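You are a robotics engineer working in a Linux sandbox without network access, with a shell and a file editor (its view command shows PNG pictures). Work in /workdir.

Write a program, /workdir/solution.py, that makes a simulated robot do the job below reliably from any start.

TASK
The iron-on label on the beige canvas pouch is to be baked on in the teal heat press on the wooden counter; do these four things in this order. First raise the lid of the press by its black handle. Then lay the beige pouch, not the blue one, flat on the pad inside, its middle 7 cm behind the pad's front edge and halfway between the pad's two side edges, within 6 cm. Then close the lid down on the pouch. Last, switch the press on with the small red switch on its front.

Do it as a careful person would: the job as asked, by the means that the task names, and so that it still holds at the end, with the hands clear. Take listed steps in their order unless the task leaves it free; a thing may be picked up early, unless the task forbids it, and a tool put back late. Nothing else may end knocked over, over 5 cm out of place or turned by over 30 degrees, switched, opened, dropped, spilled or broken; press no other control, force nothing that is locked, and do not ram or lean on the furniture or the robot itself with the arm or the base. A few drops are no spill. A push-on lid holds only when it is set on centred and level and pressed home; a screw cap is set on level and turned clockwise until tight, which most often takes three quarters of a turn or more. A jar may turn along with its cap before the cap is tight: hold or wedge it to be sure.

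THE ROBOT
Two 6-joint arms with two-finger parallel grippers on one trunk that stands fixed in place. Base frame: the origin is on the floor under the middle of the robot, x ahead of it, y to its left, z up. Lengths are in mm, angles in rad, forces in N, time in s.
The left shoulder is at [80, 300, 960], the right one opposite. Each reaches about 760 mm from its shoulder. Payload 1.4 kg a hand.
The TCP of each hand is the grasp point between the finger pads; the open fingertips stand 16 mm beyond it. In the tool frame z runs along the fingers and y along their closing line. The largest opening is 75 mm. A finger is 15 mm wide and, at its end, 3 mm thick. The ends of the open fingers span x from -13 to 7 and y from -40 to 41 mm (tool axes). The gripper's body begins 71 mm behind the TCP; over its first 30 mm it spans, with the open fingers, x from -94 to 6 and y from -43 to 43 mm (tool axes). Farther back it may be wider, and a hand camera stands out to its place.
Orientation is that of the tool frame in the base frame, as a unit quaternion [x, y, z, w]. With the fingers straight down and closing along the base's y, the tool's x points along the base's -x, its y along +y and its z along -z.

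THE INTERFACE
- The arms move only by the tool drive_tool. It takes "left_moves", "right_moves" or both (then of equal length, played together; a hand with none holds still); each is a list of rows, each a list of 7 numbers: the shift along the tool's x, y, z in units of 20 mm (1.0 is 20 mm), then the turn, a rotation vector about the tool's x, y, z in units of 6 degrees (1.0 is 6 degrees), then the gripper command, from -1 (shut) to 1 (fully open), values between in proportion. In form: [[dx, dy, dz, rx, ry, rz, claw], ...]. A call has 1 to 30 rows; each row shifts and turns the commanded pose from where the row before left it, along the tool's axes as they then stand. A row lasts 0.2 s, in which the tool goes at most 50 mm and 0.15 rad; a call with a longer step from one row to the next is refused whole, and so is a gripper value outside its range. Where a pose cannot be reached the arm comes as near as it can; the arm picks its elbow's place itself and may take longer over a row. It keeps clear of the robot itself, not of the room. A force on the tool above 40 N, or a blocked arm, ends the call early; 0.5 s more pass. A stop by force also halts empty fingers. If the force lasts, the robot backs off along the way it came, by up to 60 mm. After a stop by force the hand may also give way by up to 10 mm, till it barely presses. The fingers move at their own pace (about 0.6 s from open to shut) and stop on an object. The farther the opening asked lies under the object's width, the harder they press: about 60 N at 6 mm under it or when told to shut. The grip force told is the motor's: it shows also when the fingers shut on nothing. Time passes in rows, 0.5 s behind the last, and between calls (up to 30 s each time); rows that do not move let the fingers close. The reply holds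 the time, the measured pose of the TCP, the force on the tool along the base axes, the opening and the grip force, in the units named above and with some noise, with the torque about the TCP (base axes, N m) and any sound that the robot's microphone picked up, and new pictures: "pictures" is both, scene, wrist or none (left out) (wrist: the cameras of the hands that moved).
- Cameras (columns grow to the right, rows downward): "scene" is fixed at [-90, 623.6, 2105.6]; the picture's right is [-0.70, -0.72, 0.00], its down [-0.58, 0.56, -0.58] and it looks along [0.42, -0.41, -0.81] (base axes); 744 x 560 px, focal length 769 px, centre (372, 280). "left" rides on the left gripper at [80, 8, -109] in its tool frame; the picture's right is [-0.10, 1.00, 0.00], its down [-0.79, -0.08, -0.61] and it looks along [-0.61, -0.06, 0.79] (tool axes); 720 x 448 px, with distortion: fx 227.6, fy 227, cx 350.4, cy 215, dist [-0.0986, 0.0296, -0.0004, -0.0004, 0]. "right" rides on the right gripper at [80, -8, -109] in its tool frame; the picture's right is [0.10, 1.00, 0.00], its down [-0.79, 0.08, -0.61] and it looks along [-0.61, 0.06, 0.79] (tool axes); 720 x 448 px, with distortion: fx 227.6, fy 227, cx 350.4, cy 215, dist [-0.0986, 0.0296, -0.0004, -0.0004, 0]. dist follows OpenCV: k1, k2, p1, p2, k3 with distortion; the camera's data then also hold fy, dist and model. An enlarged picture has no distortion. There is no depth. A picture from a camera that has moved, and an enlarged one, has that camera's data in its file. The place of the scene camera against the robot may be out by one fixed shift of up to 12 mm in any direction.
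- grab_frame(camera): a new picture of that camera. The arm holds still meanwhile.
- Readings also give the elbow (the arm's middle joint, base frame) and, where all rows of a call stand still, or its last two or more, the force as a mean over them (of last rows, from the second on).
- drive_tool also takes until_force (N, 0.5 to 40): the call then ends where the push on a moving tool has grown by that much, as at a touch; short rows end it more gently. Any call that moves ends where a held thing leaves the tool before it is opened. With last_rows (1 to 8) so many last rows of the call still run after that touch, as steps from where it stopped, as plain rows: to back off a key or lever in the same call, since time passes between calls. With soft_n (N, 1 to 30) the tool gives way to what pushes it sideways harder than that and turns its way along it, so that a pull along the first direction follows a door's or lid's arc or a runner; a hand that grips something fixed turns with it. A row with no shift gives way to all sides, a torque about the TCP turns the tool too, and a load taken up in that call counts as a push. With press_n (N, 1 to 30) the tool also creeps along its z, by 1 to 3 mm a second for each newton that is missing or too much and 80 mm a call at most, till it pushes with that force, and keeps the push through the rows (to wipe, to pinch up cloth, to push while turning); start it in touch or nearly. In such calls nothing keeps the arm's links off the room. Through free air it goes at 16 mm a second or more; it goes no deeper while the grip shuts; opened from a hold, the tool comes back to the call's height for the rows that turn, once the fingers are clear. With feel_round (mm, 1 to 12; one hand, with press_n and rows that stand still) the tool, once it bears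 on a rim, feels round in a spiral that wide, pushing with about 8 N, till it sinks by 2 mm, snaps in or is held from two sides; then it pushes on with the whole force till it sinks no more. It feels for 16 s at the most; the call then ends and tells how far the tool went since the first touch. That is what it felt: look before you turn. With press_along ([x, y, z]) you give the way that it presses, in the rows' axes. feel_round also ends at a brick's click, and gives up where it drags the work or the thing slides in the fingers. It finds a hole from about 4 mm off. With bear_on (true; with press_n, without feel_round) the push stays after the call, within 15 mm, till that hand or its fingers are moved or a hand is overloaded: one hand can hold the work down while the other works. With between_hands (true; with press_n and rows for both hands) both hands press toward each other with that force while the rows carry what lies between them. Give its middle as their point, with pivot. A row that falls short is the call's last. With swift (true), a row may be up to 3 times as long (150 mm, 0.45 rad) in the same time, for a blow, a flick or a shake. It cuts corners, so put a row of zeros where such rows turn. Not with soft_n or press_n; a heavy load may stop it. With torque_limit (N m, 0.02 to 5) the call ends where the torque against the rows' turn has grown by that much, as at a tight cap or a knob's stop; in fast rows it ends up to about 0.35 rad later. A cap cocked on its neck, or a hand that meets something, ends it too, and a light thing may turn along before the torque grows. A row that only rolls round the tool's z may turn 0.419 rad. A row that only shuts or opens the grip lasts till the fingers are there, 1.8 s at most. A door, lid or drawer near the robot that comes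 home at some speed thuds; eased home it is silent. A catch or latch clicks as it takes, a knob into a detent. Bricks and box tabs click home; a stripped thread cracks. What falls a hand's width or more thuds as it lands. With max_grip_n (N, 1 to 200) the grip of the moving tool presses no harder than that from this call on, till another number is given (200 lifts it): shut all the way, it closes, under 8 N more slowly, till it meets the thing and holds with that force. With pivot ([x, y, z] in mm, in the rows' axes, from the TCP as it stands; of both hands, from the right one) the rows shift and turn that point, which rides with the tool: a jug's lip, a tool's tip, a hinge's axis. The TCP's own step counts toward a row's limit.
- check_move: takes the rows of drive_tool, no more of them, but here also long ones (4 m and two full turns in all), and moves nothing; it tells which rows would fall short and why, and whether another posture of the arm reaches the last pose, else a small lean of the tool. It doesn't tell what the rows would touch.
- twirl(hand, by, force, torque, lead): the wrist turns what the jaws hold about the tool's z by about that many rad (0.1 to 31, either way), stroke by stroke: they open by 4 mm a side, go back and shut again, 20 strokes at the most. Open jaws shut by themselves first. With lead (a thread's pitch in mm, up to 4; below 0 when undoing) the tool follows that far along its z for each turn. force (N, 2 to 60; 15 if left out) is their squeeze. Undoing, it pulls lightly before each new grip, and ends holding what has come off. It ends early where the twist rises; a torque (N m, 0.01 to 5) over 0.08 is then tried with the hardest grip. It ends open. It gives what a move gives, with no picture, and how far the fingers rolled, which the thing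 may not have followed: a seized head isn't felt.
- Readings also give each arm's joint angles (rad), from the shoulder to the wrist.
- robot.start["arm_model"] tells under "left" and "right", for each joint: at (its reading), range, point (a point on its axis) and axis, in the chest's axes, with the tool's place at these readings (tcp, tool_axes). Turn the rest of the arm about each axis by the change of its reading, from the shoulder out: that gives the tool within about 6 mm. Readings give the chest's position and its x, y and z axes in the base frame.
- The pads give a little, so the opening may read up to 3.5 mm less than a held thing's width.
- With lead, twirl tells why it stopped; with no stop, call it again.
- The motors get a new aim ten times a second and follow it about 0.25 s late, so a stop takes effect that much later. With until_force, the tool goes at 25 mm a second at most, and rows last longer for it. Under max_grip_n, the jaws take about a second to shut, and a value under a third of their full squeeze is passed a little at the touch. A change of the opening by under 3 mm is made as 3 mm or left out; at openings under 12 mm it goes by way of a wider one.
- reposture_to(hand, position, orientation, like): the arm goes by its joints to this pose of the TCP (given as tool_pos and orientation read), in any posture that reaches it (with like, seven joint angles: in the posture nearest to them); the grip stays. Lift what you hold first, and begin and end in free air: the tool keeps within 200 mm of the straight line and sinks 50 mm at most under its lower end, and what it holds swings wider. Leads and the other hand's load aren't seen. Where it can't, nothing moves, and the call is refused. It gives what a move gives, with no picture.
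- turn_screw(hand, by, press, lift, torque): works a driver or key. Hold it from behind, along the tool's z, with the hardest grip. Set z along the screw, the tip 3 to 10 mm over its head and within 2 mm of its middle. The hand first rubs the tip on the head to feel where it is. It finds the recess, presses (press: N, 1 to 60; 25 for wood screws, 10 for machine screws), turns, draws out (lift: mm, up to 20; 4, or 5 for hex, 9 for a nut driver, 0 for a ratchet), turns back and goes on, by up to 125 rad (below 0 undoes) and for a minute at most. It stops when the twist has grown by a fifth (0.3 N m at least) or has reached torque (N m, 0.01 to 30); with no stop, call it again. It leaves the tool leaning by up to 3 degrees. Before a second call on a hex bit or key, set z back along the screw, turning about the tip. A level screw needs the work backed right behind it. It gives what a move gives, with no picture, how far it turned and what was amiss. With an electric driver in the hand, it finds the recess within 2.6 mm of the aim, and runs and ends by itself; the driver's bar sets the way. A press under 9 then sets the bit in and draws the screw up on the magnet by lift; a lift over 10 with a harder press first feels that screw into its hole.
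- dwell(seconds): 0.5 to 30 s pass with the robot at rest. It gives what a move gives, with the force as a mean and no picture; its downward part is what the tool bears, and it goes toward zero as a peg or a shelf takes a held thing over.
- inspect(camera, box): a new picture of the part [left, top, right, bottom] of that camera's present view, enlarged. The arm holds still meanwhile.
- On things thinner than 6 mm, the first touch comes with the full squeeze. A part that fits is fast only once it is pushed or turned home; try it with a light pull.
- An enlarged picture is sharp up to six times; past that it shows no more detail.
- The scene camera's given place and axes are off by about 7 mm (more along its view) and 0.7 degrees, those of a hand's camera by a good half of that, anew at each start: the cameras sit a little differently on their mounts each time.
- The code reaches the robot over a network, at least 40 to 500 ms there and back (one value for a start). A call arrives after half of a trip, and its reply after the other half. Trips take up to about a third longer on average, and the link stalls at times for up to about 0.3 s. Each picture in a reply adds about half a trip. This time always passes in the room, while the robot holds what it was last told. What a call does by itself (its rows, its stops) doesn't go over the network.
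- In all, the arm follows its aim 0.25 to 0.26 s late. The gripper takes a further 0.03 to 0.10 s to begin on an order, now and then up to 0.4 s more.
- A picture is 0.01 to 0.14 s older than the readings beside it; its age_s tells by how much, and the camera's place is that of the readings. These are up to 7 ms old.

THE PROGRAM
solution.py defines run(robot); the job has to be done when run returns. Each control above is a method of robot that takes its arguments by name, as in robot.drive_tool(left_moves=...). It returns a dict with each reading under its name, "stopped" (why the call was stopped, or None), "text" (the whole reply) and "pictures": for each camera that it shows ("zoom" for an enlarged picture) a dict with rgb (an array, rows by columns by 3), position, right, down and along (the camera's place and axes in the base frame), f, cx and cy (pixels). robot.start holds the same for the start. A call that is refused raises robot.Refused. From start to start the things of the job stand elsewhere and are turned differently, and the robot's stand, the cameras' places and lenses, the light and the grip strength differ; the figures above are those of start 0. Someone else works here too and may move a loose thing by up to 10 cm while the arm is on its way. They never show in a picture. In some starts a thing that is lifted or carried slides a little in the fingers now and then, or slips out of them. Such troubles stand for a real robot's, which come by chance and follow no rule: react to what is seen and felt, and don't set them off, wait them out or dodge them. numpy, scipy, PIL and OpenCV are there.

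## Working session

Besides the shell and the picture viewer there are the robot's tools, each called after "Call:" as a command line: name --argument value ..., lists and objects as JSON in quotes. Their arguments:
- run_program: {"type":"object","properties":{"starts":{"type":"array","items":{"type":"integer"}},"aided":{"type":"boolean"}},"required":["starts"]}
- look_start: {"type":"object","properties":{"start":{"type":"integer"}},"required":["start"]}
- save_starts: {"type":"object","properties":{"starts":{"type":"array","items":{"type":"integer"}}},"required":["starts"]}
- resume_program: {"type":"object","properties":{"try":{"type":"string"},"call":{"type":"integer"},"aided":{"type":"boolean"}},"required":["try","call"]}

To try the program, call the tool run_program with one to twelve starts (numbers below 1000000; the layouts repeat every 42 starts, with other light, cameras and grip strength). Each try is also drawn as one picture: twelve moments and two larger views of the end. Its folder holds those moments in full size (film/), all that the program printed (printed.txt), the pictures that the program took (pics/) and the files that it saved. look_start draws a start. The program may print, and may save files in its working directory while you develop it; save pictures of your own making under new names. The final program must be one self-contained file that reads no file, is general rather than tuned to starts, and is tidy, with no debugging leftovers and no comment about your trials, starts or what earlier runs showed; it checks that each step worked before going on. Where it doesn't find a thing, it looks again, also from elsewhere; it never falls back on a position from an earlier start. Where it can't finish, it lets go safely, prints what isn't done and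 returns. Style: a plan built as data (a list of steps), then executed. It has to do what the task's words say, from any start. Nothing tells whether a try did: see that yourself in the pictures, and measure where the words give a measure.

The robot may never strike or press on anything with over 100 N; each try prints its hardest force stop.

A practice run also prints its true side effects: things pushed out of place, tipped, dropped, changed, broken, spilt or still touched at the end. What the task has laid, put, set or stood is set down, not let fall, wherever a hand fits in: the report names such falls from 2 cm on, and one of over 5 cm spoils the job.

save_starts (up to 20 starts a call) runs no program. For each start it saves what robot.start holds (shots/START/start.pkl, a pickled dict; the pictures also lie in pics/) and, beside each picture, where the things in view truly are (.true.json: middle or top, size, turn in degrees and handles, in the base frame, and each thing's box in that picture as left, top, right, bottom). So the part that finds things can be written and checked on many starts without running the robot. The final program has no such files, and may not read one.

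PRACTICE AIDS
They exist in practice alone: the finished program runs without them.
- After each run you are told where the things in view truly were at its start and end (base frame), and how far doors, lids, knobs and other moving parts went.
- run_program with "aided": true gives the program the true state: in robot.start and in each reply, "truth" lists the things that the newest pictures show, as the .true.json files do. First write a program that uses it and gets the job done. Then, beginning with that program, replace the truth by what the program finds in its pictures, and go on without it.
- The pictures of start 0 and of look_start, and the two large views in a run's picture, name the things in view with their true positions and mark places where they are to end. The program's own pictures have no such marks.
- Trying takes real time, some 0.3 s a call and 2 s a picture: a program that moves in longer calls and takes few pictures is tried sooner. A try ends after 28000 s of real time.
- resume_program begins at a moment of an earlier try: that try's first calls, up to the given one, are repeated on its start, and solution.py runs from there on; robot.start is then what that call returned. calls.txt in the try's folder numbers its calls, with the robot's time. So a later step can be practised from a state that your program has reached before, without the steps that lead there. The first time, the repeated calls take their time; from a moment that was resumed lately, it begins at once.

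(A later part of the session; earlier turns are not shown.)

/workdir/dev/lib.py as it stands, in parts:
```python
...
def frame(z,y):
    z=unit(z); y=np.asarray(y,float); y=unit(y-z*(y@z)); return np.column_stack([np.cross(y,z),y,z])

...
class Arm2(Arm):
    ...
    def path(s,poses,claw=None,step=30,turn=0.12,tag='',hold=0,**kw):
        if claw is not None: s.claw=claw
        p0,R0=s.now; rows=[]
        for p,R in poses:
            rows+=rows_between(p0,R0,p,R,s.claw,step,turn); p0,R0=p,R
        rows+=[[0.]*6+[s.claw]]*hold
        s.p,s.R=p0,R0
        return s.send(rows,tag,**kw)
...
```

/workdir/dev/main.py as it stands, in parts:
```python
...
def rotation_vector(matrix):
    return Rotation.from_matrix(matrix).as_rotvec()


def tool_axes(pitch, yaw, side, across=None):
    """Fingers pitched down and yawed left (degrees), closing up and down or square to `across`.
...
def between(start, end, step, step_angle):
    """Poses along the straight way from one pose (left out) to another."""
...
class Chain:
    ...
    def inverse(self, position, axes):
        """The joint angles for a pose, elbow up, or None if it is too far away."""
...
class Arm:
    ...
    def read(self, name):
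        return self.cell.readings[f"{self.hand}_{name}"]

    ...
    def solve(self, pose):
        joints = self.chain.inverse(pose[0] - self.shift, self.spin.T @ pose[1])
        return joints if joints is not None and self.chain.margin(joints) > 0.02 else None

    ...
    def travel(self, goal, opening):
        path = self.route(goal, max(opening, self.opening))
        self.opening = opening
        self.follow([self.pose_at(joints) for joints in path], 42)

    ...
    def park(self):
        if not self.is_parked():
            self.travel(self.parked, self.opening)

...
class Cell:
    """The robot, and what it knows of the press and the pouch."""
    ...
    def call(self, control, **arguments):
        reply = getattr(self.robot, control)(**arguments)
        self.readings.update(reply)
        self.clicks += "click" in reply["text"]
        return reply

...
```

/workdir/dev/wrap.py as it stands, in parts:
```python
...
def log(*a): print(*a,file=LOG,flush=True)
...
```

Call:
run_program --starts '[0]' --aided true

```text
start 0: the program ran to its end; ended at 348 s after 185 calls; force stops 1, the hardest at 40 N; side effects: panel beige is still touched; panel beige doesn't lie flat; panel beige does not stay where it was left; picture: runs/009_start0/film.png
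truly, at the start (base frame, mm): heat press lid middle [706.0, 200.0, 957.0], turned to -0.0 degrees (shut 0.0, open 55.0); canvas pouch middle [573.0, -89.0, 853.0], turned 12.0 degrees; heat press power switch middle [539.0, 80.0, 874.0], turned to -0.0 degrees (shut 0.0, open 40.0); heat press heat dial middle [540.0, 150.0, 882.0], turned to 0.0 degrees (shut 0.0, open 180.0); tumble dryer start button middle [504.0, 465.0, 760.0], slid to -0.0 (shut 0.0, open 2.0); creased cotton square middle [680.0, -460.0, 865.0], its own corners [[552.0, -335.0, 867.0], [551.0, -583.0, 864.0], [809.0, -582.0, 865.0], [810.0, -335.0, 864.0]], 99% lying open; wool pressing mat middle [680.0, -460.0, 856.0], turned -90.0 degrees; tumble dryer power button middle [504.0, 570.0, 760.0], slid to -0.0 (shut 0.0, open 2.0); mug middle [650.0, 520.0, 897.0], turned -90.0 degrees
truly, at the end (base frame, mm): heat press lid middle [756.0, 200.0, 1116.0], turned to 48.0 degrees (shut 0.0, open 55.0); canvas pouch middle [338.0, -587.0, 1039.0], turned -33.0 degrees; heat press pad top [700.0, 200.0, 925.0], turned -90.0 degrees; heat press power switch middle [539.0, 80.0, 874.0], turned to -0.0 degrees (shut 0.0, open 40.0); tumble dryer power button middle [504.0, 570.0, 760.0], slid to -0.0 (shut 0.0, open 2.0); tumble dryer start button middle [504.0, 465.0, 760.0], slid to -0.0 (shut 0.0, open 2.0); mug middle [650.0, 520.0, 897.0], turned -90.0 degrees
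truly, parts that move: heat press lid turns from 0 (shut) to 55 (open) degrees: -0 at the start, -0 to 48.2 on the way, 48 at the end; heat press power switch turns from 0 (shut) to 40 (open) degrees: -0 at the start, -0 to -0 on the way, -0 at the end; heat press heat dial turns from 0 (shut) to 180 (open) degrees: 0 at the start, 0 to 0 on the way, 0 at the end; tumble dryer start button slides from 0 (shut) to 2 (open) mm: -0 at the start, -0 to -0 on the way, -0 at the end; tumble dryer power button slides from 0 (shut) to 2 (open) mm: -0 at the start, -0 to -0 on the way, -0 at the end; pressing bench top left drawer slides from 0 (shut) to 353 (open) mm: 0 at the start, 0 to 0 on the way, 0 at the end; kettle switch turns from 0 (shut) to 14 (open) degrees: 0 at the start, 0 to 0 on the way, 0 at the end; tumble dryer program dial turns from 0 (shut) to 315 (open) degrees: -0 at the start, -0 to -0 on the way, -0 at the end
raise the lid: stopped in row 9 (left hand): the force on the tool passed its limit at 40 N (the readings are from after the stop); the commanded pose is now the measured one; looking again
lay the beige pouch on the pad: the pouch is not where it was; looking again
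lay the beige pouch on the pad: the pouch is not where it was; looking again
lay the beige pouch on the pad: the pouch is not where it was; looking again
lay the beige pouch on the pad: the pouch is not where it was; looking again
lay the beige pouch on the pad: the pouch is not where it was; looking again
lay the beige pouch on the pad: no arm can reach it; looking again
lay the beige pouch on the pad: no arm can reach it; looking again
lay the beige pouch on the pad: no arm can reach it; looking again
lay the beige pouch on the pad: no arm can reach it; looking again
lay the beige pouch on the pad: no arm can reach it; looking again
lay the beige pouch on the pad: no arm can reach it; looking again
not done: lay the beige pouch on the pad, close the lid, switch the press on, take the hands away
```

```bash
cd /workdir; ls runs/009_start0 | head -30 | tr '\n' ' '; cut -c1-235 runs/009_start0/log.txt | sed 's/ | TRUE/ |/; s/switch=0.0//; s/ sw -0.0//' | head -90
```

```text
calls.txt film film.png log.txt ov008.jpg ov012.jpg ov022.jpg ov025.jpg ov032.jpg ov036.jpg ov042.jpg ov049.jpg ov052.jpg ov057.jpg ov064.jpg ov067.jpg ov070.jpg ov081.jpg ov092.jpg ov095.jpg ov099.jpg ov103.jpg ov106.jpg ov110.jpg ov114.jpg ov117.jpg ov120.jpg ov124.jpg ov127.jpg ov131.jpg   survey #3 True lid=-0.0  pu=23.3 pv=-286.2 pw=3.0 pyaw=12.2  | lid -0.0 pouch [  23. -289.    3.] yaw 12 tilt 0
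===== raise the lid
CHOOSE handle 4.69 (left -1 15 0 -20 25) base 1.84 margin 0.13 cpu 1.2
  #4 r t=8 foll/travel p [-313.2 -746.3  241.7] err [ 0.5  1.2 -0.6] [-0.   0.3  0.6] w 74.9 F [ 2. -1.  2.] m 0.93  | lid -0.0 pouch [  23. -289.    3.] yaw 12 tilt 0
  #6 l t=16 foll/travel p [-111.2    2.8  165.7] err [ 2.9  0.3 -4.3] [ 0.9  0.8 -0.1] w 56.0 F [ 6.  0. -2.] m 0.28  | lid -0.0 pouch [  23. -289.    3.] yaw 12 tilt 0
  survey #7 True lid=-0.0  pu=23.3 pv=-286.2 pw=3.0 pyaw=12.2  | lid -0.0 pouch [  23. -289.    3.] yaw 12 tilt 0
LOOK #8 left d [16.5 28.7 -7.1  1.6  1.   0.1] tot [16.5 28.7 -7.1] [1.6 1.  0.1] good 103/159 label 0/0 lid=-1.0 pu=23.3 pv=-286.2 pyaw=12.2  pw=3.0  | lid -0.0 pouch [  23. -289.    3.] yaw 12 tilt 0
CHOOSE handle 2.16 (left -1 15 0 -20 25) base 1.84 margin 0.26 cpu 1.1
  #9 l t=20 foll/reach p [-75.1  15.9 170. ] err [-3.9  1.7  6.5] [-0.5 -0.8  0.1] w 56.0 F [-2.  3.  1.] m 0.37  | lid -0.0 pouch [  23. -289.    3.] yaw 12 tilt 0
  #10 l t=20 foll/reach p [-71.2  13.6 160.8] err [-0.  -0.5 -2.7] [0.  0.4 0.1] w 56.0 F [-3.  3.  2.] m 0.37  | lid -0.0 pouch [  23. -289.    3.] yaw 12 tilt 0
  survey #11 True lid=-0.0 pu=23.4 pv=-286.2 pyaw=12.2  pw=3.0  | lid -0.0 pouch [  23. -289.    3.] yaw 12 tilt 0
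LOOK #12 left d [-1.1 -8.6  0.4  0.9 -0.2  0.9] tot [15.4 20.  -6.7] [2.4 0.8 1. ] good 120/162 label 0/0 lid=-0.3 pu=23.4 pv=-286.2 pyaw=12.2  pw=3.0  | lid -0.0 pouch [  23. -289.    3.] yaw 12 tilt 0
  #13 l t=24 foll/reach p [-27.4  24.  172.1] err [-0.1 -1.8  4.3] [ 0.2 -0.5  0.1] w 56.0 F [-4.  1.  0.] m 0.41  | lid -0.0 pouch [  23. -289.    3.] yaw 12 tilt 0
  #14 l t=24 foll/reach p [-26.   25.3 168.4] err [ 1.3 -0.5  0.6] [-0.5 -0.2 -0.1] w 56.0 F [-2.  1.  3.] m 0.41  | lid -0.0 pouch [  23. -289.    3.] yaw 12 tilt 0
  #15 l t=28 grip/swing_ p [-25.7  25.2 166.4] err [ 0.3 -0.1 -2. ] [-0.   0.1 -0.1] w 19.6 F [-1. -1.  1.] m 0.41  | lid -0.0 pouch [  23. -289.    3.] yaw 12 tilt 0
     #16 ['stopped in row 9 (left hand): the force on the tool passed its limit at 40 N (the readings are from after the stop); the commanded pose is now the measured one']
  #16 l t=30 foll/swing_ p [-17.4  24.4 162.4] err [-183.3   -1.3 -307.6] [ 1.4 34.6  0.3] w 19.2 F [ 0. -1. -0.] m 0.41  | lid -0.0 pouch [  23. -289.    3.] yaw 12 tilt 0
!!! raise the lid: stopped in row 9 (left hand): the force on the tool passed its limit at 40 N (the readings are from after the stop); the commanded pose is now the measured one; looking again
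  #17 l t=31 grip/let_go p [-17.2  23.6 164.3] err [ 0.2 -0.8  1.9] [ 1.2 -0.4 -0.5] w 56.0 F [-3.  1.  0.] m 0.44  | lid -0.0 pouch [  23. -289.    3.] yaw 12 tilt 0
  #18 l t=33 let_/carry_ p [-81.2   6.9 140.2] err [4.1 2.7 0.7] [ 0.5  0.1 -0.1] w 56.0 F [ 4. -1. -1.] m 0.41  | lid -0.0 pouch [  23. -289.    3.] yaw 12 tilt 0
  survey #19 True lid=0.0 pu=23.4 pv=-286.2 pyaw=12.2  pw=3.0  | lid -0.0 pouch [  23. -289.    3.] yaw 12 tilt 0
CHOOSE handle 3.29 (left -1 15 10 -40 25) base 1.96 margin 0.33 cpu 1.4
  #20 l t=37 foll/travel p [-114.8    3.9  186.5] err [-2.   1.1  1.4] [-0.  -1.   0.1] w 56.0 F [2. 1. 3.] m 0.36  | lid -0.0 pouch [  23. -289.    3.] yaw 12 tilt 0
  survey #21 True lid=-0.0 pu=23.4 pv=-286.2 pyaw=12.2  pw=3.0  | lid -0.0 pouch [  23. -289.    3.] yaw 12 tilt 0
LOOK #22 left d [-0.8  1.   0.1  0.3  0.  -0.3] tot [14.6 21.1 -6.6] [2.8 0.8 0.7] good 120/138 label 0/0 lid=-0.3 pu=23.4 pv=-286.2 pyaw=12.2  pw=3.0  | lid -0.0 pouch [  23. -289.    3.] yaw 12 tilt 0
CHOOSE handle 2.53 (left -1 15 0 -20 0) base 1.59 margin 0.19 cpu 1.3
  #23 l t=41 foll/reach p [-74.4 -11.1 168.1] err [-3.6 -0.2  0.1] [-0.5  0.6 -0.1] w 56.0 F [-2.  2.  4.] m 0.42  | lid -0.0 pouch [  23. -289.    3.] yaw 12 tilt 0
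  survey #24 True lid=-0.0 pu=23.4 pv=-286.2 pyaw=12.2  pw=3.0  | lid -0.0 pouch [  23. -289.    3.] yaw 12 tilt 0
LOOK #25 left d [ 0.8 -2.1  0.3 -0.4  0.4  0. ] tot [15.5 18.9 -6.3] [2.4 1.2 0.7] good 118/166 label 0/0 lid=-0.3 pu=23.4 pv=-286.2 pyaw=12.2  pw=3.0  | lid -0.0 pouch [  23. -289.    3.] yaw 12 tilt 0
  #26 l t=44 foll/reach p [-28.2  -1.4 168.9] err [-1.  -2.1  0.6] [ 0.2 -0.4  0.1] w 56.0 F [-6.  0.  1.] m 0.39  | lid -0.0 pouch [  23. -289.    3.] yaw 12 tilt 0
  #27 l t=47 grip/swing_ p [-27.1  -1.8 167.2] err [ 1.1 -0.4 -1.7] [0.2 0.5 0. ] w 19.9 F [-3.  0. -0.] m 0.40  | lid 0.1 pouch [  23. -289.    3.] yaw 12 tilt 0
  #28 l t=52 foll/swing_ p [164.8   2.5 457.2] err [ -1.    1.7 -12.9] [ 0.6  3.7 -0.2] w 15.7 F [-10.   0.  -6.] m 0.29  | lid 48.2 pouch [  23. -289.    3.] yaw 12 tilt 0
  #29 l t=54 grip/let_go p [162.   12.2 469.6] err [-2.9  9.7 12.4] [-0.4 -2.7  0.5] w 56.0 F [-4.  1. -3.] m 0.28  | lid 48.1 pouch [  23. -289.    3.] yaw 12 tilt 0
  #30 l t=55 let_/swing_ p [ 96.   -5.5 444.6] err [ 2.1  1.7 -0.2] [-0.2 -0.8 -0.4] w 56.0 F [ 7. -1.  3.] m 0.54  | lid 48.1 pouch [  23. -289.    3.] yaw 12 tilt 0
  survey #31 True lid=48.3 pu=23.4 pv=-286.1 pyaw=12.2  pw=3.0  | lid 48.1 pouch [  23. -289.    3.] yaw 12 tilt 0
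LOOK #32 left d [ 4.1 -0.7  0.6 -0.9  0.9  0.6] tot [19.6 18.3 -5.7] [1.6 2.1 1.3] good 109/113 label 0/0 lid=48.2 pu=23.4 pv=-286.1 pyaw=12.2  pw=3.0  | lid 48.1 pouch [  23. -289.    3.] yaw 12 tilt 0
===== lay the beige pouch on the pad
CHOOSE laying 4.94 (10 4) base 1.73 margin 0.20 cpu 0.0
CHOOSE laying 3.52 (30 4) base 2.37 margin 0.32 cpu 0.0
CHOOSE laying 3.57 (0 4) base 1.52 margin 0.37 cpu 0.0
CHOOSE laying 2.56 (20 0) base 1.29 margin 0.38 cpu 0.0
CHOOSE pinch_from 8.33 ((-25.3 -317.3 3.0) right -1 -15 4 15) base 6.85 margin 0.27 cpu 1.4
CHOOSE stroke 1.24 (right -1 0 45) base 0.00 margin 0.94 cpu 0.1
  #33 l t=64 foll/travel p [-288.8  337.7  213.2] err [ 14.5   2.9 -23.2] [-0.4 -1.1  0.3] w 56.0 F [ 2.  0. -1.] m 0.86  | lid 48.1 pouch [  23. -289.    3.] yaw 12 tilt 0
  #34 r t=70 foll/travel p [ -59.1 -293.5  140.3] err [-0.5 -4.4  0.3] [ 0.5  0.5 -0.3] w 0.0 F [-5. -5. -2.] m 0.98  | lid 48.1 pouch [  23. -289.    3.] yaw 12 tilt 0
  survey #35 False lid=48.3 pu=23.4 pv=-286.1 pyaw=12.2  pw=3.0  | lid 48.1 pouch [  23. -289.    3.] yaw 12 tilt 0
LOOK #36 right d [11.9 -0.2 -4.5 -1.9  3.4 -0.8] tot [11.9 -0.2 -4.5] [-1.9  3.4 -0.8] good 179/190 label 37/37 lid=48.6 pu=23.2 pv=-288.8 pyaw=11.8  pw=3.0  | lid 48.1 pouch [  23. -289.    3.] yaw 12 tilt 0
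CHOOSE stroke 0.02 (right -1 0 45) base 0.00 margin 0.93 cpu 0.0
  #37 r t=74 foll/reach p [  15.6 -287.8   54. ] err [3.8 4.  4.7] [-0.7 -0.   0.2] w 0.0 F [-5. -3. -0.] m 0.93  | lid 48.1 pouch [  23. -289.    3.] yaw 12 tilt 0
  #38 r t=75 foll/reach p [  16.8 -288.2   50.4] err [5.  3.6 1.1] [ 0.2 -0.6  0.1] w 0.0 F [2. 2. 1.] m 0.93  | lid 48.1 pouch [  23. -289.    3.] yaw 12 tilt 0
  #39 r t=76 foll/reach p [  11.3 -291.2   42.2] err [-0.6  0.5 -7.1] [-0.4  0.5 -0. ] w 0.0 F [ 6.  4. -0.] m 0.94  | lid 48.1 pouch [  23. -289.    3.] yaw 12 tilt 0
  #40 r t=76 foll/reach p [  10.2 -292.4   46.9] err [-1.7 -0.7 -2.4] [-0.1  0.3  0. ] w 0.0 F [ 8.  7. -1.] m 0.94  | lid 48.1 pouch [  23. -289.    3.] yaw 12 tilt 0
  survey #41 False lid=48.3 pu=23.2 pv=-288.8 pyaw=11.8  pw=3.0  | lid 48.1 pouch [  23. -289.    3.] yaw 12 tilt 0
LOOK #42 right d [-1.6 -1.2 -3.8  0.1 -0.1  0.8] tot [10.4 -1.4 -8.3] [-1.8  3.3  0. ] good 132/143 label 28/28 lid=48.6 pu=22.7 pv=-291.3 pyaw=12.2  pw=3.0  | lid 48.1 pouch [  23. -289.    3.] yaw 12 tilt 0
  #43 r t=80 foll/slide_ p [  17.6 -289.1   20. ] err [ 6.2  5.2 24.7] [ 1.5 -2.3  0.3] w 0.0 F [-4. -2.  3.] m 0.94  | lid 48.1 pouch [  24. -289.    3.] yaw 12 tilt 0
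  #44 r t=82 foll/nudge p [ -19.2 -312.6   19.6] err [11.2  2.5 -0.4] [ 0.8 -2.2 -0.6] w 0.0 F [5. 3. 1.] m 0.95  | lid 48.1 pouch [  14. -296.    3.] yaw 11 tilt 0
  #45 r t=83 foll/nudge p [ -29.4 -317.    19.5] err [ 1.  -1.8 -0.1] [-0.   0.  -0.1] w 0.0 F [6. 1. 2.] m 0.95  | lid 48.1 pouch [  12. -297.    3.] yaw 11 tilt 0
  #46 r t=85 foll/nudge p [ -44.8 -326.2   41.3] err [-15.4  -9.2 -27.2] [-2.6  4.5  0.1] w 0.0 F [ 1. -1. -2.] m 0.96  | lid 48.1 pouch [  10. -298.    3.] yaw 11 tilt 0
  #47 r t=86 foll/slide_ p [-112.9 -321.6  137.2] err [-5.6 -1.3 -2.8] [0.3 0.3 0.3] w 0.0 F [ 1. -2. -2.] m 1.03  | lid 48.1 pouch [  10. -298.    3.] yaw 11 tilt 0
  survey #48 True lid=48.3 pu=10.5 pv=-295.5 pyaw=11.5  pw=3.0  | lid 48.1 pouch [  10. -298.    3.] yaw 11 tilt 0
LOOK #49 right d [ 1.9  1.9  1.4 -0.3 -0.2 -0.6] tot [12.3  0.5 -6.9] [-2.1  3.1 -0.6] good 191/208 label 38/38 lid=48.6 pu=10.2 pv=-297.8 pyaw=11.2  pw=3.0  | lid 48.1 pouch [  10. -298.    3.] yaw 11 tilt 0
CHOOSE laying 4.72 (10 4) base 1.73 margin 0.20 cpu 0.0
CHOOSE laying 3.64 (30 4) base 2.37 margin 0.32 cpu 0.0
CHOOSE laying 3.69 (0 4) base 1.52 margin 0.43 cpu 0.0
CHOOSE laying 2.45 (20 0) base 1.29 margin 0.45 cpu 0.0
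CHOOSE pinch_from 8.52 ((-25.3 -291.1 3.0) right -1 -15 4 15) base 6.53 margin 0.19 cpu 1.4
CHOOSE stroke 0.33 (right -1 0 55) base 0.25 margin 0.76 cpu 0.1
  #50 r t=92 foll/travel p [ -58.7 -299.8  167.6] err [-2.3  1.  14.6] [ 1.  -1.7 -0.4] w 0.0 F [-6. -5. -3.] m 0.76  | lid 48.1 pouch [  10. -298.    3.] yaw 11 tilt 0
  survey #51 True lid=48.3 pu=10.4 pv=-296.1 pyaw=11.2  pw=3.0  | lid 48.1 pouch [  10. -298.    3.] yaw 11 tilt 0
LOOK #52 right d [-2.3  1.2  3.4  0.3  0.3  0.1] tot [10.   1.6 -3.6] [-1.8  3.5 -0.5] good 193/203 label 40/40 lid=48.7 pu=10.3 pv=-298.2 pyaw=11.1  pw=3.0  | lid 48.1 pouch [  10. -298.    3.] yaw 11 tilt 0
CHOOSE stroke 0.25 (right -1 0 55) base 0.25 margin 0.78 cpu 0.0
  #53 r t=95 foll/reach p [   7.5 -296.6   55.4] err [6.4 4.6 4.3] [-0.2  0.3 -0. ] w 0.0 F [3. 3. 1.] m 0.89  | lid 48.1 pouch [  10. -298.    3.] yaw 11 tilt 0
  #54 r t=96 foll/reach p [  -0.2 -302.3   37.9] err [ -1.3  -1.1 -13.2] [-1.   1.5  0. ] w 0.0 F [ 8.  6. -0.] m 0.95  | lid 48.1 pouch [  10. -298.    3.] yaw 11 tilt 0
  #55 r t=97 foll/reach p [   1.1 -301.2   51.7] err [ 0.  -0.   0.6] [ 0.2 -0.1 -0. ] w 0.0 F [ 0.  2. -2.] m 0.96  | lid 48.1 pouch [  10. -298.    3.] yaw 11 tilt 0
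  survey #56 False lid=48.3 pu=10.3 pv=-298.2 pyaw=11.1  pw=3.0  | lid 48.1 pouch [  10. -298.    3.] yaw 11 tilt 0
LOOK #57 right d [-1.3 -3.9 -1.5  0.1 -0.   0.3] tot [ 8.7 -2.3 -5.1] [-1.7  3.4 -0.2] good 132/141 label 29/29 lid=48.8 pu=9.8 pv=-300.8 pyaw=11.4  pw=3.0  | lid 48.1 pouch [  10. -298.    3.] yaw 11 tilt 0
  #58 r t=101 foll/slide_ p [   7.9 -300.1   22.7] err [ 7.3  3.7 25.6] [ 1.6 -2.5  0.1] w 0.0 F [-7. -4.  3.] m 0.97  | lid 48.1 pouch [  12. -298.    3.] yaw 11 tilt 0
  #59 r t=102 foll/nudge p [ -12.1 -292.3   22.6] err [15.1 -1.9 -0.1] [-0.3 -2.6 -0.5] w 0.0 F [3. 0. 1.] m 1.00  | lid 48.1 pouch [  -5. -295.    3.] yaw 11 tilt 0
  #60 r t=103 foll/nudge p [ -28.  -289.2   22.5] err [-0.8  1.2 -0.1] [0.2 0.1 0.1] w 0.0 F [6. 2. 2.] m 1.02  | lid 48.1 pouch [ -20. -292.    3.] yaw 11 tilt 0
  #61 r t=105 foll/nudge p [ -44.6 -298.6   46.4] err [-16.5  -9.3 -25.1] [-2.1  4.6  0.4] w 0.0 F [ 1. -1. -2.] m 1.03  | lid 48.1 pouch [ -33. -298.    3.] yaw 11 tilt 0
  #62 r t=107 foll/slide_ p [ -97.8 -292.7  149.8] err [-6.   1.4 -3.2] [0.9 0.2 0.4] w 0.0 F [-1. -3. -4.] m 0.79  | lid 48.1 pouch [ -33. -298.    3.] yaw 11 tilt 0
  survey #63 False lid=48.3 pu=9.8 pv=-300.8 pyaw=11.4  pw=3.0  | lid 48.1 pouch [ -33. -298.    3.] yaw 11 tilt 0
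LOOK #64 right d [ 2.6  1.7  1.1 -0.5 -0.2 -0.7] tot [11.3 -0.5 -4. ] [-2.2  3.2 -0.9] good 185/197 label 40/40 lid=48.6 pu=-33.4 pv=-297.7 pyaw=10.8  pw=3.0  | lid 48.1 pouch [ -33. -298.    3.] yaw 11 tilt 0
CHOOSE laying 4.72 (10 4) base 1.73 margin 0.20 cpu 0.0
CHOOSE laying 3.64 (30 4) base 2.37 margin 0.32 cpu 0.0
CHOOSE laying 3.68 (0 4) base 1.52 margin 0.43 cpu 0.0
CHOOSE laying 2.50 (20 0) base 1.29 margin 0.45 cpu 0.0
CHOOSE pinch_from 5.45 (None right -1 -15 4 30) base 3.28 margin 0.19 cpu 1.2
CHOOSE pinch 5.45 (right -1 -15 4 30) base 3.28 margin 0.19 cpu 0.3
  #65 r t=116 foll/travel p [-140.7 -256.7  149.3] err [ 1.7 -0.7 10.2] [ 1.2 -0.8 -0.4] w 39.9 F [0. 0. 3.] m 0.24  | lid 48.1 pouch [ -33. -298.    3.] yaw 11 tilt 0
```

View /workdir/runs/009_start0/film.png

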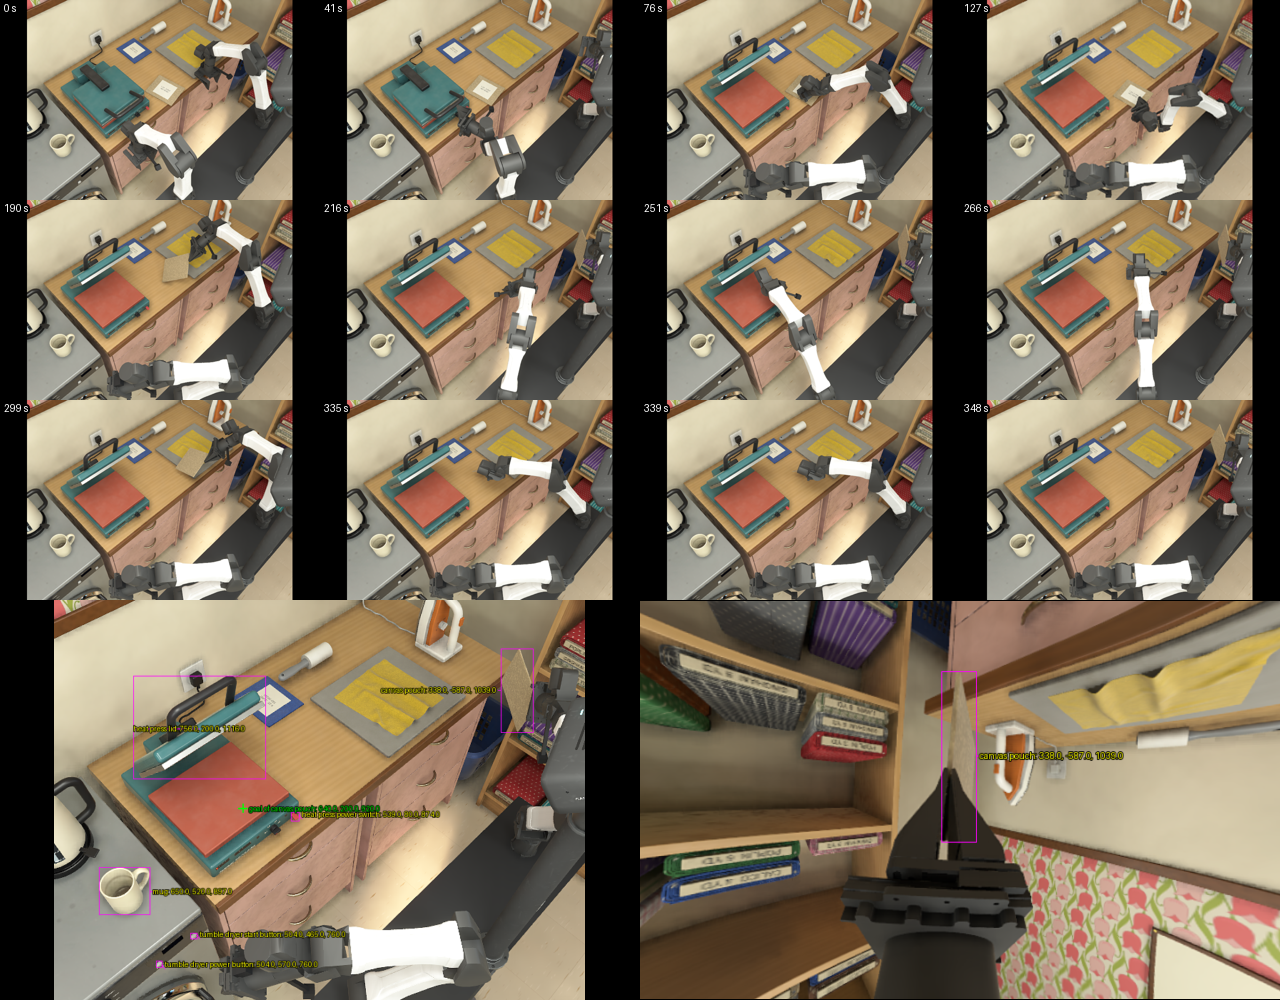

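```bash
cd /workdir; cat > dev/lg.sh <<'E'
#!/bin/bash
# usage: lg.sh run from to
sed 's/ | TRUE/ |/; s/ switch=0.0//; s/ sw -0.0//; s/ tilt 0//; s/\[ */[/g; s/  */ /g; s/ pw=3.0//' /workdir/runs/$1/log.txt | grep -v 'CHOOSE laying\|survey #' | sed -n "${2:-1},${3:-999}p" | cut -c1-${4:-200}
E
chmod +x dev/lg.sh; dev/lg.sh 009_start0 66 110
```

```text
LOOK #67 right d [10.5 9.7 -2. -1.4 -1.9 1.2] tot [21.8 9.2 -5.9] [-3.6 1.2 0.2] good 124/154 label 40/40 lid=48.5 pu=-33.4 pv=-298.0 pyaw=11.0 | lid 48.1 pouch [-33. -298. 3.] yaw 11
CHOOSE pinch 3.94 (right -1 -15 4 0) base 3.35 margin 0.22 cpu 0.2
 #68 r t=119 foll/reach p [-157.6 -280.4 82.3] err [0.3 1.9 -2.3] [-1. -0.1 0.1] w 39.9 F [1. 2. 1.] m 0.21 | lid 48.1 pouch [-33. -298. 3.] yaw 11
LOOK #70 right d [-0.1 -0.6 0.8 -0. -0.1 -0.1] tot [21.7 8.6 -5.1] [-3.6 1.1 0.1] good 113/145 label 29/29 lid=48.4 pu=-32.5 pv=-296.8 pyaw=11.0 | lid 48.1 pouch [-33. -298. 3.] yaw 11
 #71 r t=123 foll/reach p [-156.7 -277. 6.3] err [0.2 4.3 -0.9] [-0. 0.1 -0.2] w 39.9 F [-2. -2. 4.] m 0.21 | lid 48.1 pouch [-33. -298. 3.] yaw 11
 #72 r t=123 foll/reach p [-156.8 -278.4 7.3] err [0.1 2.9 0.1] [0.7 -0.2 -0.2] w 39.9 F [1. 2. -0.] m 0.21 | lid 48.1 pouch [-33. -298. 3.] yaw 11
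 #73 r t=126 foll/reach p [-101.3 -297.4 3. ] err [-2.2 -0.6 -0. ] [0.1 -0.2 0.4] w 39.9 F [-1. -1. 3.] m 0.19 | lid 48.1 pouch [-33. -298. 3.] yaw 11
 #74 r t=127 foll/reach p [-98.6 -297.9 6.2] err [0.5 -1.1 -9.3] [-1.2 1.1 -0. ] w 39.9 F [0. -1. -4.] m 0.27 | lid 48.1 pouch [-33. -298. 3.] yaw 11
 #75 r t=128 foll/reach p [-97.9 -297.2 16.3] err [1.2 -0.4 0.8] [0.1 -0. 0.1] w 39.9 F [2. 2. -3.] m 0.25 | lid 48.1 pouch [-33. -298. 3.] yaw 11
 #76 r t=129 grip/carry_ p [-97.6 -297.2 16.9] err [0.3 0. 0.6] [0.1 -0.2 -0.2] w 3.8 F [1. 2. -0.] m 0.24 | lid 48.1 pouch [-32. -298. 11.] yaw 11 tilt 4
 #77 r t=132 foll/carry_ p [-45.2 -304.4 123.3] err [-6.1 -7.6 -5.2] [-0.3 0.6 -0. ] w 3.8 F [-1. 0. -3.] m 0.49 | lid 48.1 pouch [19. -304. 113.] yaw 11 tilt 6
 #78 r t=136 foll/reach p [10.4 -32.8 150. ] err [4.4 -4.9 34. ] [1. -0.8 -0.6] w 3.8 F [-9. -14. 3.] m 0.35 | lid 48.1 pouch [77. -9. 140.] yaw 35 tilt 1
 #79 r t=138 foll/reach p [7.6 -25. 113.7] err [1.6 2.9 -2.3] [-1. 0.5 0.3] w 3.8 F [2. 3. -2.] m 0.32 | lid 48.1 pouch [74. -2. 100.] yaw 36 tilt 2
LOOK #81 right d [5.1 -3.6 -14. 0. 0.6 0.2] tot [26.8 5. -19.1] [-3.6 1.7 0.4] good 112/137 label 0/0 lid=47.9 | lid 48.1 pouch [74. -2. 100.] yaw 36 tilt 2
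 #82 r t=140 foll/reach p [5.8 -26.5 95.3] err [-0.2 1.4 -20.7] [-1.4 1.1 0.5] w 3.8 F [6. 9. -4.] m 0.35 | lid 48.1 pouch [66. 1. 93.] yaw 36 tilt 2
 #83 r t=141 foll/reach p [5.1 -29.4 122.1] err [-1. -1.5 6.1] [0.4 -0.7 -0. ] w 3.8 F [5. 9. -2.] m 0.36 | lid 48.1 pouch [66. -1. 124.] yaw 35
 #84 r t=142 foll/reach p [4.8 -28.8 120.4] err [-1.3 -0.9 4.4] [0.1 -0.2 -0. ] w 3.8 F [-4. -8. -1.] m 0.36 | lid 48.1 pouch [66. -1. 122.] yaw 35
 #85 r t=142 foll/reach p [5.9 -27.4 132.7] err [-0.1 0.5 16.7] [1.5 -1. 0. ] w 3.8 F [-5. -8. 1.] m 0.32 | lid 48.1 pouch [67. 1. 137.] yaw 35 tilt 1
 #86 r t=145 foll/reach p [6.7 -24.2 76.1] err [0.7 3.7 -1.9] [-0.1 0.4 -0. ] w 3.8 F [-2. -3. 3.] m 0.30 | lid 48.1 pouch [68. 3. 79.] yaw 35 tilt 1
 #87 r t=146 foll/reach p [6.3 -25.4 75.1] err [0.3 2.5 -2.9] [0.3 -0.2 0.2] w 3.8 F [5. 10. -2.] m 0.32 | lid 48.1 pouch [67. 2. 77.] yaw 36
 #88 r t=147 grip/let_go p [5.9 -25.8 74.7] err [-0.4 -0.4 -0.4] [-0.1 -0. -0.1] w 23.8 F [2. 3. -0.] m 0.32 | lid 48.1 pouch [67. 2. 78.] yaw 36
 #89 r t=149 let_/carry_ p [-60.1 -38. 62.7] err [2.9 -0. -12. ] [-0.7 0.4 -0. ] w 23.8 F [5. 8. -3.] m 0.49 | lid 48.1 pouch [45. -3. 79.] yaw 33 tilt 3
 #90 r t=150 foll/carry_ p [-62.2 -45.2 149.3] err [-2.1 -7.2 -3.4] [0.1 -0. 0.1] w 23.8 F [1. 2. -3.] m 0.49 | lid 48.0 pouch [38. -7. 112.] yaw 35 tilt 22
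LOOK #92 right d [0.1 2.8 -0.1 -0.3 -0.6 -0. ] tot [27. 7.9 -19.1] [-4. 1.1 0.3] good 191/284 label 0/0 lid=48.6 | lid 48.0 pouch [38. -7. 112.] yaw 35 tilt 22
CHOOSE gaze 1.90 (right -1 20 45 220) base 0.73 margin 0.77 cpu 0.0
 #93 r t=156 foll/travel p [-123.2 -310.3 152.4] err [-3.3 5.3 -3.1] [1.1 -2. -0. ] w 3.5 F [4. 5. 2.] m 0.78 | lid 48.0 pouch [-71. -266. 84.] yaw 56 tilt 46
LOOK #95 right d [-13.6 -5.7 6.5 2.1 1.8 -0.7] tot [13.3 2.1 -12.7] [-1.9 2.9 -0.3] good 209/224 label 0/0 lid=48.1 | lid 48.0 pouch [-71. -267. 84.] yaw 55 tilt 46
CHOOSE gaze 0.74 (right -1 20 45 220) base 0.73 margin 0.73 cpu 0.0
CHOOSE gaze 1.90 (left -1 -20 45 220) base 0.73 margin 0.78 cpu 0.0
 #96 r t=164 foll/travel p [-301.8 -752.1 208.4] err [-1.4 -6.8 -21.2] [-0.4 2.1 0.2] w 3.5 F [4. -0. 1.] m 0.88 | lid 48.0 pouch [-230. -801. 163.] yaw 134 tilt 91
 #97 l t=168 foll/travel p [-21. 84.9 245.5] err [-8.5 -5.9 15. ] [0.9 -0.2 -0.2] w 0.0 F [-4. 0. -2.] m 0.73 | lid 48.0 pouch [-232. -802. 163.] yaw 133 tilt 91
LOOK #99 left d [-4.1 1.4 1.6 0.5 -1.3 -2. ] tot [15.4 19.7 -4.1] [2.1 0.7 -0.7] good 188/223 label 0/0 lid=48.5 | lid 48.0 pouch [-232. -802. 163.] yaw 133 tilt 91
CHOOSE gaze 0.74 (left -1 -20 45 220) base 0.73 margin 0.77 cpu 0.0
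CHOOSE gaze 1.95 (right 1 20 45 220) base 0.73 margin 0.66 cpu 0.0
 #100 l t=175 foll/travel p [-307.1 327.8 226.7] err [0.3 -8.4 -11.4] [-1.2 0.3 -0.1] w 0.0 F [2. -1. 3.] m 0.91 | lid 48.0 pouch [-233. -802. 162.] yaw 133 tilt 91
 #101 r t=180 foll/travel p [65.3 -391.8 188.6] err [-2.2 -0.9 33. ] [-0.7 -0.2 -0.4] w 3.5 F [-13. -2. -6.] m 0.66 | lid 48.0 pouch [147. -378. 119.] yaw 165 tilt 138
LOOK #103 right d [-6.5 7.7 3.8 2.2 0.6 -0.8] tot [6.9 9.9 -8.8] [0.4 3.6 -1. ] good 49/57 label 0/0 lid=48.1 | lid 48.0 pouch [147. -378. 120.] yaw 165 tilt 138
CHOOSE gaze 0.75 (right 1 20 45 220) base 0.73 margin 0.71 cpu 0.0
CHOOSE gaze 1.87 (right 1 40 45 220) base 0.73 margin 0.52 cpu 0.0
 #104 r t=186 foll/travel p [-23.1 -608.5 150. ] err [10.4 2.2 -5.6] [-0.4 -0. -0.4] w 3.5 F [-0. 2. 2.] m 0.55 | lid 48.0 pouch [58. -562. 90.] yaw 7 tilt 140
LOOK #106 right d [1.6 4.7 8.9 2.9 -0.7 0.3] tot [8.4 14.5 0. ] [3.2 2.8 -0.7] good 53/56 label 0/0 lid=48.1 | lid 48.0 pouch [58. -562. 90.] yaw 7 tilt 140
CHOOSE gaze 0.74 (right 1 40 45 220) base 0.73 margin 0.55 cpu 0.0
!!! lay the beige pouch on the pad: the pouch is not where it was; looking again
CHOOSE gaze 1.78 (right 1 60 45 220) base 0.73 margin 0.43 cpu 0.0
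 #108 r t=190 foll/travel p [-7.3 -456.3 152.5] err [-4.1 -1.5 -3.1] [1.2 -0.6 -0.1] w 3.5 F [-11. 3. -5.] m 0.48 | lid 48.0 pouch [54. -401. 80.] yaw 25 tilt 137
```

```bash
cd /workdir; cat > solution.py <<'E'
import sys; sys.path.insert(0,'/workdir/dev')
import main as M, numpy as np
from scipy.spatial.transform import Rotation as Rot
np.set_printoptions(precision=1,suppress=True,linewidth=220)
LOG=open('log.txt','w')
def log(*a): print(*a,file=LOG,flush=True)
def run(robot):
    c=M.Cell(robot); L,R=c.arms; L.park()
    pose=(np.array([0,-30,150.]),M.tool_axes(0,20,-1))
    R.travel(R.solve(pose),0)
    def jump(pose):
        c.call('reposture_to',hand='right',position=(c.origin+c.frame@pose[0]).tolist(),orientation=Rot.from_matrix(c.frame@pose[1]).as_quat().tolist())
        cmd[:]=pose; show('jump')
    cmd=[None,None]
    def show(tag):
        p,A=R.pose; q=R.chain.inverse(*cmd)
        log('%-8s t=%.1f cmd'%(tag,c.readings['time_s']),cmd[0],'meas-cmd',p-cmd[0],np.degrees(M.rotation_vector(A@cmd[1].T)),'dq',np.degrees(R.joints-q),'F',R.read('contact_force'),c.readings['stopped'])
    def go(d,step=8,tag='go',A=None,**kw):
        rows=[]; last=tuple(cmd)
        for p,ax in M.between(last,(cmd[0]+d,cmd[1] if A is None else A),step,0.1):
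            rows.append([*(p-last[0])@last[1]/20,*np.degrees(M.rotation_vector(last[1].T@ax))/6,-1]); last=p,ax
        c.call('drive_tool',right_moves=np.array(rows).tolist(),**kw); cmd[:]=last; show(tag)
    jump(pose)
    log(c.call('check_move',right_moves=[[0,0,1,0,0,0,-1]])['text'])
    W,U,V=M.W,M.U,M.V
    go(0*W); go(0*W); c.call('dwell',seconds=3); show('dwell')
    for k in range(5): go(6*W)
    go(0*W)
    for k in range(8): go(-6*W)
    go(0*W)
    for k in range(4): go(6*W)
    go(-70*U); go(70*U); go(-250*V,20); go(250*V,20); go(-30*W); go(-70*U); go(70*U); go(30*W)
    jump((np.array([-60,-300,150.]),M.tool_axes(0,-15,-1)))
    go(-60*U); go(-140*W); go(20*U); go(6*W); go(6*W); go(6*W); go(100*W)
    jump((np.array([150,-300,70.]),M.tool_axes(50,0,-1)))
    for k in range(11): go(-10*W)
    go(0*W); go(100*W); go(0*W)
E
```

```text
(no output)
```

Call:
run_program --starts '[0]'

```text
start 0: the program crashed; ended at 6 s after 4 calls; force stops 0; side effects: none; picture: runs/010_start0/film.png
truly, at the start (base frame, mm): heat press lid middle [706.0, 200.0, 957.0], turned to -0.0 degrees (shut 0.0, open 55.0); canvas pouch middle [573.0, -89.0, 853.0], turned 12.0 degrees; heat press power switch middle [539.0, 80.0, 874.0], turned to -0.0 degrees (shut 0.0, open 40.0); heat press heat dial middle [540.0, 150.0, 882.0], turned to 0.0 degrees (shut 0.0, open 180.0); tumble dryer start button middle [504.0, 465.0, 760.0], slid to -0.0 (shut 0.0, open 2.0); creased cotton square middle [680.0, -460.0, 865.0], its own corners [[552.0, -335.0, 867.0], [551.0, -583.0, 864.0], [809.0, -582.0, 865.0], [810.0, -335.0, 864.0]], 99% lying open; wool pressing mat middle [680.0, -460.0, 856.0], turned -90.0 degrees; tumble dryer power button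 middle [504.0, 570.0, 760.0], slid to -0.0 (shut 0.0, open 2.0); mug middle [650.0, 520.0, 897.0], turned -90.0 degrees
truly, at the end (base frame, mm): heat press lid middle [706.0, 200.0, 957.0], turned to -0.0 degrees (shut 0.0, open 55.0); canvas pouch middle [573.0, -89.0, 853.0], turned 12.0 degrees; heat press power switch middle [539.0, 80.0, 874.0], turned to -0.0 degrees (shut 0.0, open 40.0); creased cotton square middle [680.0, -460.0, 865.0], its own corners [[552.0, -335.0, 867.0], [551.0, -583.0, 864.0], [809.0, -582.0, 865.0], [810.0, -335.0, 864.0]], 99% lying open; wool pressing mat middle [680.0, -460.0, 856.0], turned -90.0 degrees; tumble dryer power button middle [504.0, 570.0, 760.0], slid to -0.0 (shut 0.0, open 2.0); tumble dryer start button middle [504.0, 465.0, 760.0], slid to -0.0 (shut 0.0, open 2.0)
truly, parts that move: heat press lid turns from 0 (shut) to 55 (open) degrees: -0 at the start, -0 to -0 on the way, -0 at the end; heat press power switch turns from 0 (shut) to 40 (open) degrees: -0 at the start, -0 to -0 on the way, -0 at the end; heat press heat dial turns from 0 (shut) to 180 (open) degrees: 0 at the start, 0 to 0 on the way, 0 at the end; tumble dryer start button slides from 0 (shut) to 2 (open) mm: -0 at the start, -0 to -0 on the way, -0 at the end; tumble dryer power button slides from 0 (shut) to 2 (open) mm: -0 at the start, -0 to -0 on the way, -0 at the end
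Traceback (most recent call last):
  File "solution.py", line 10, in run
    R.travel(R.solve(pose),0)
    ~~~~~~~~^^^^^^^^^^^^^^^^^
  File "/workdir/dev/main.py", line 728, in travel
    path = self.route(goal, max(opening, self.opening))
  File "/workdir/dev/main.py", line 725, in route
    raise Setback(f"the {self.hand} arm has no free way")
main.Setback: the right arm has no free way
```

```bash
cd /workdir; sed 's/\[ */[/g; s/  */ /g' runs/010_start0/log.txt | cut -c1-200
```

```text
(no output)
```

```bash
cd /workdir; sed -i 's/np.array(\[0,-30,150.\])/np.array([0,-30,310.])/; s/    jump((np.array(\[-60,-300,150.\])/    go(-280*V,20); jump((np.array([-60,-300,150.])/; s/go(-60\*U); go(-140\*W); go(20\*U)/go(-100*U); go(-140*W); go(20*U)/' solution.py
```

```text
(no output)
```

Call:
run_program --starts '[0]' --aided true

```text
start 0: the program crashed; ended at 6 s after 4 calls; force stops 0; side effects: none; picture: runs/011_start0/film.png
truly, at the start (base frame, mm): heat press lid middle [706.0, 200.0, 957.0], turned to -0.0 degrees (shut 0.0, open 55.0); canvas pouch middle [573.0, -89.0, 853.0], turned 12.0 degrees; heat press power switch middle [539.0, 80.0, 874.0], turned to -0.0 degrees (shut 0.0, open 40.0); heat press heat dial middle [540.0, 150.0, 882.0], turned to 0.0 degrees (shut 0.0, open 180.0); tumble dryer start button middle [504.0, 465.0, 760.0], slid to -0.0 (shut 0.0, open 2.0); creased cotton square middle [680.0, -460.0, 865.0], its own corners [[552.0, -335.0, 867.0], [551.0, -583.0, 864.0], [809.0, -582.0, 865.0], [810.0, -335.0, 864.0]], 99% lying open; wool pressing mat middle [680.0, -460.0, 856.0], turned -90.0 degrees; tumble dryer power button middle [504.0, 570.0, 760.0], slid to -0.0 (shut 0.0, open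 2.0); mug middle [650.0, 520.0, 897.0], turned -90.0 degrees
truly, at the end (base frame, mm): heat press lid middle [706.0, 200.0, 957.0], turned to -0.0 degrees (shut 0.0, open 55.0); canvas pouch middle [573.0, -89.0, 853.0], turned 12.0 degrees; heat press power switch middle [539.0, 80.0, 874.0], turned to -0.0 degrees (shut 0.0, open 40.0); creased cotton square middle [680.0, -460.0, 865.0], its own corners [[552.0, -335.0, 867.0], [551.0, -583.0, 864.0], [809.0, -582.0, 865.0], [810.0, -335.0, 864.0]], 99% lying open; wool pressing mat middle [680.0, -460.0, 856.0], turned -90.0 degrees; tumble dryer power button middle [504.0, 570.0, 760.0], slid to -0.0 (shut 0.0, open 2.0); tumble dryer start button middle [504.0, 465.0, 760.0], slid to -0.0 (shut 0.0, open 2.0)
truly, parts that move: heat press lid turns from 0 (shut) to 55 (open) degrees: -0 at the start, -0 to -0 on the way, -0 at the end; heat press power switch turns from 0 (shut) to 40 (open) degrees: -0 at the start, -0 to -0 on the way, -0 at the end; heat press heat dial turns from 0 (shut) to 180 (open) degrees: 0 at the start, 0 to 0 on the way, 0 at the end; tumble dryer start button slides from 0 (shut) to 2 (open) mm: -0 at the start, -0 to -0 on the way, -0 at the end; tumble dryer power button slides from 0 (shut) to 2 (open) mm: -0 at the start, -0 to -0 on the way, -0 at the end
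Traceback (most recent call last):
  File "solution.py", line 10, in run
    R.travel(R.solve(pose),0)
    ~~~~~~~~^^^^^^^^^^^^^^^^^
  File "/workdir/dev/main.py", line 728, in travel
    path = self.route(goal, max(opening, self.opening))
  File "/workdir/dev/main.py", line 704, in route
    ends = [(self.pose_at(joints)[0], self.room(joints, opening, boxes)) for joints in (start, goal)]
             ~~~~~~~~~~~~^^^^^^^^
  File "/workdir/dev/main.py", line 633, in pose_at
    (position, axes), _ = self.chain.forward(joints)
                          ~~~~~~~~~~~~~~~~~~^^^^^^^^
  File "/workdir/dev/main.py", line 570, in forward
    for point, axis, angle in zip(self.points, self.axes, joints - self.home):
                                                          ~~~~~~~^~~~~~~~~~~
TypeError: unsupported operand type(s) for -: 'NoneType' and 'float'
```

```bash
cd /workdir; sed 's/\[ */[/g; s/  */ /g' runs/011_start0/log.txt | cut -c1-200
```

```text
(no output)
```

```bash
cd /workdir; sed -i 's/np.array(\[0,-30,310.\])/np.array([0,-30,150.])/; s/c=M.Cell(robot); L,R=c.arms; L.park()/c=M.Cell(robot); L,R=c.arms; M.carry_out(c,M.PLAN[0]); L.park()/' solution.py
```

```text
(no output)
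```

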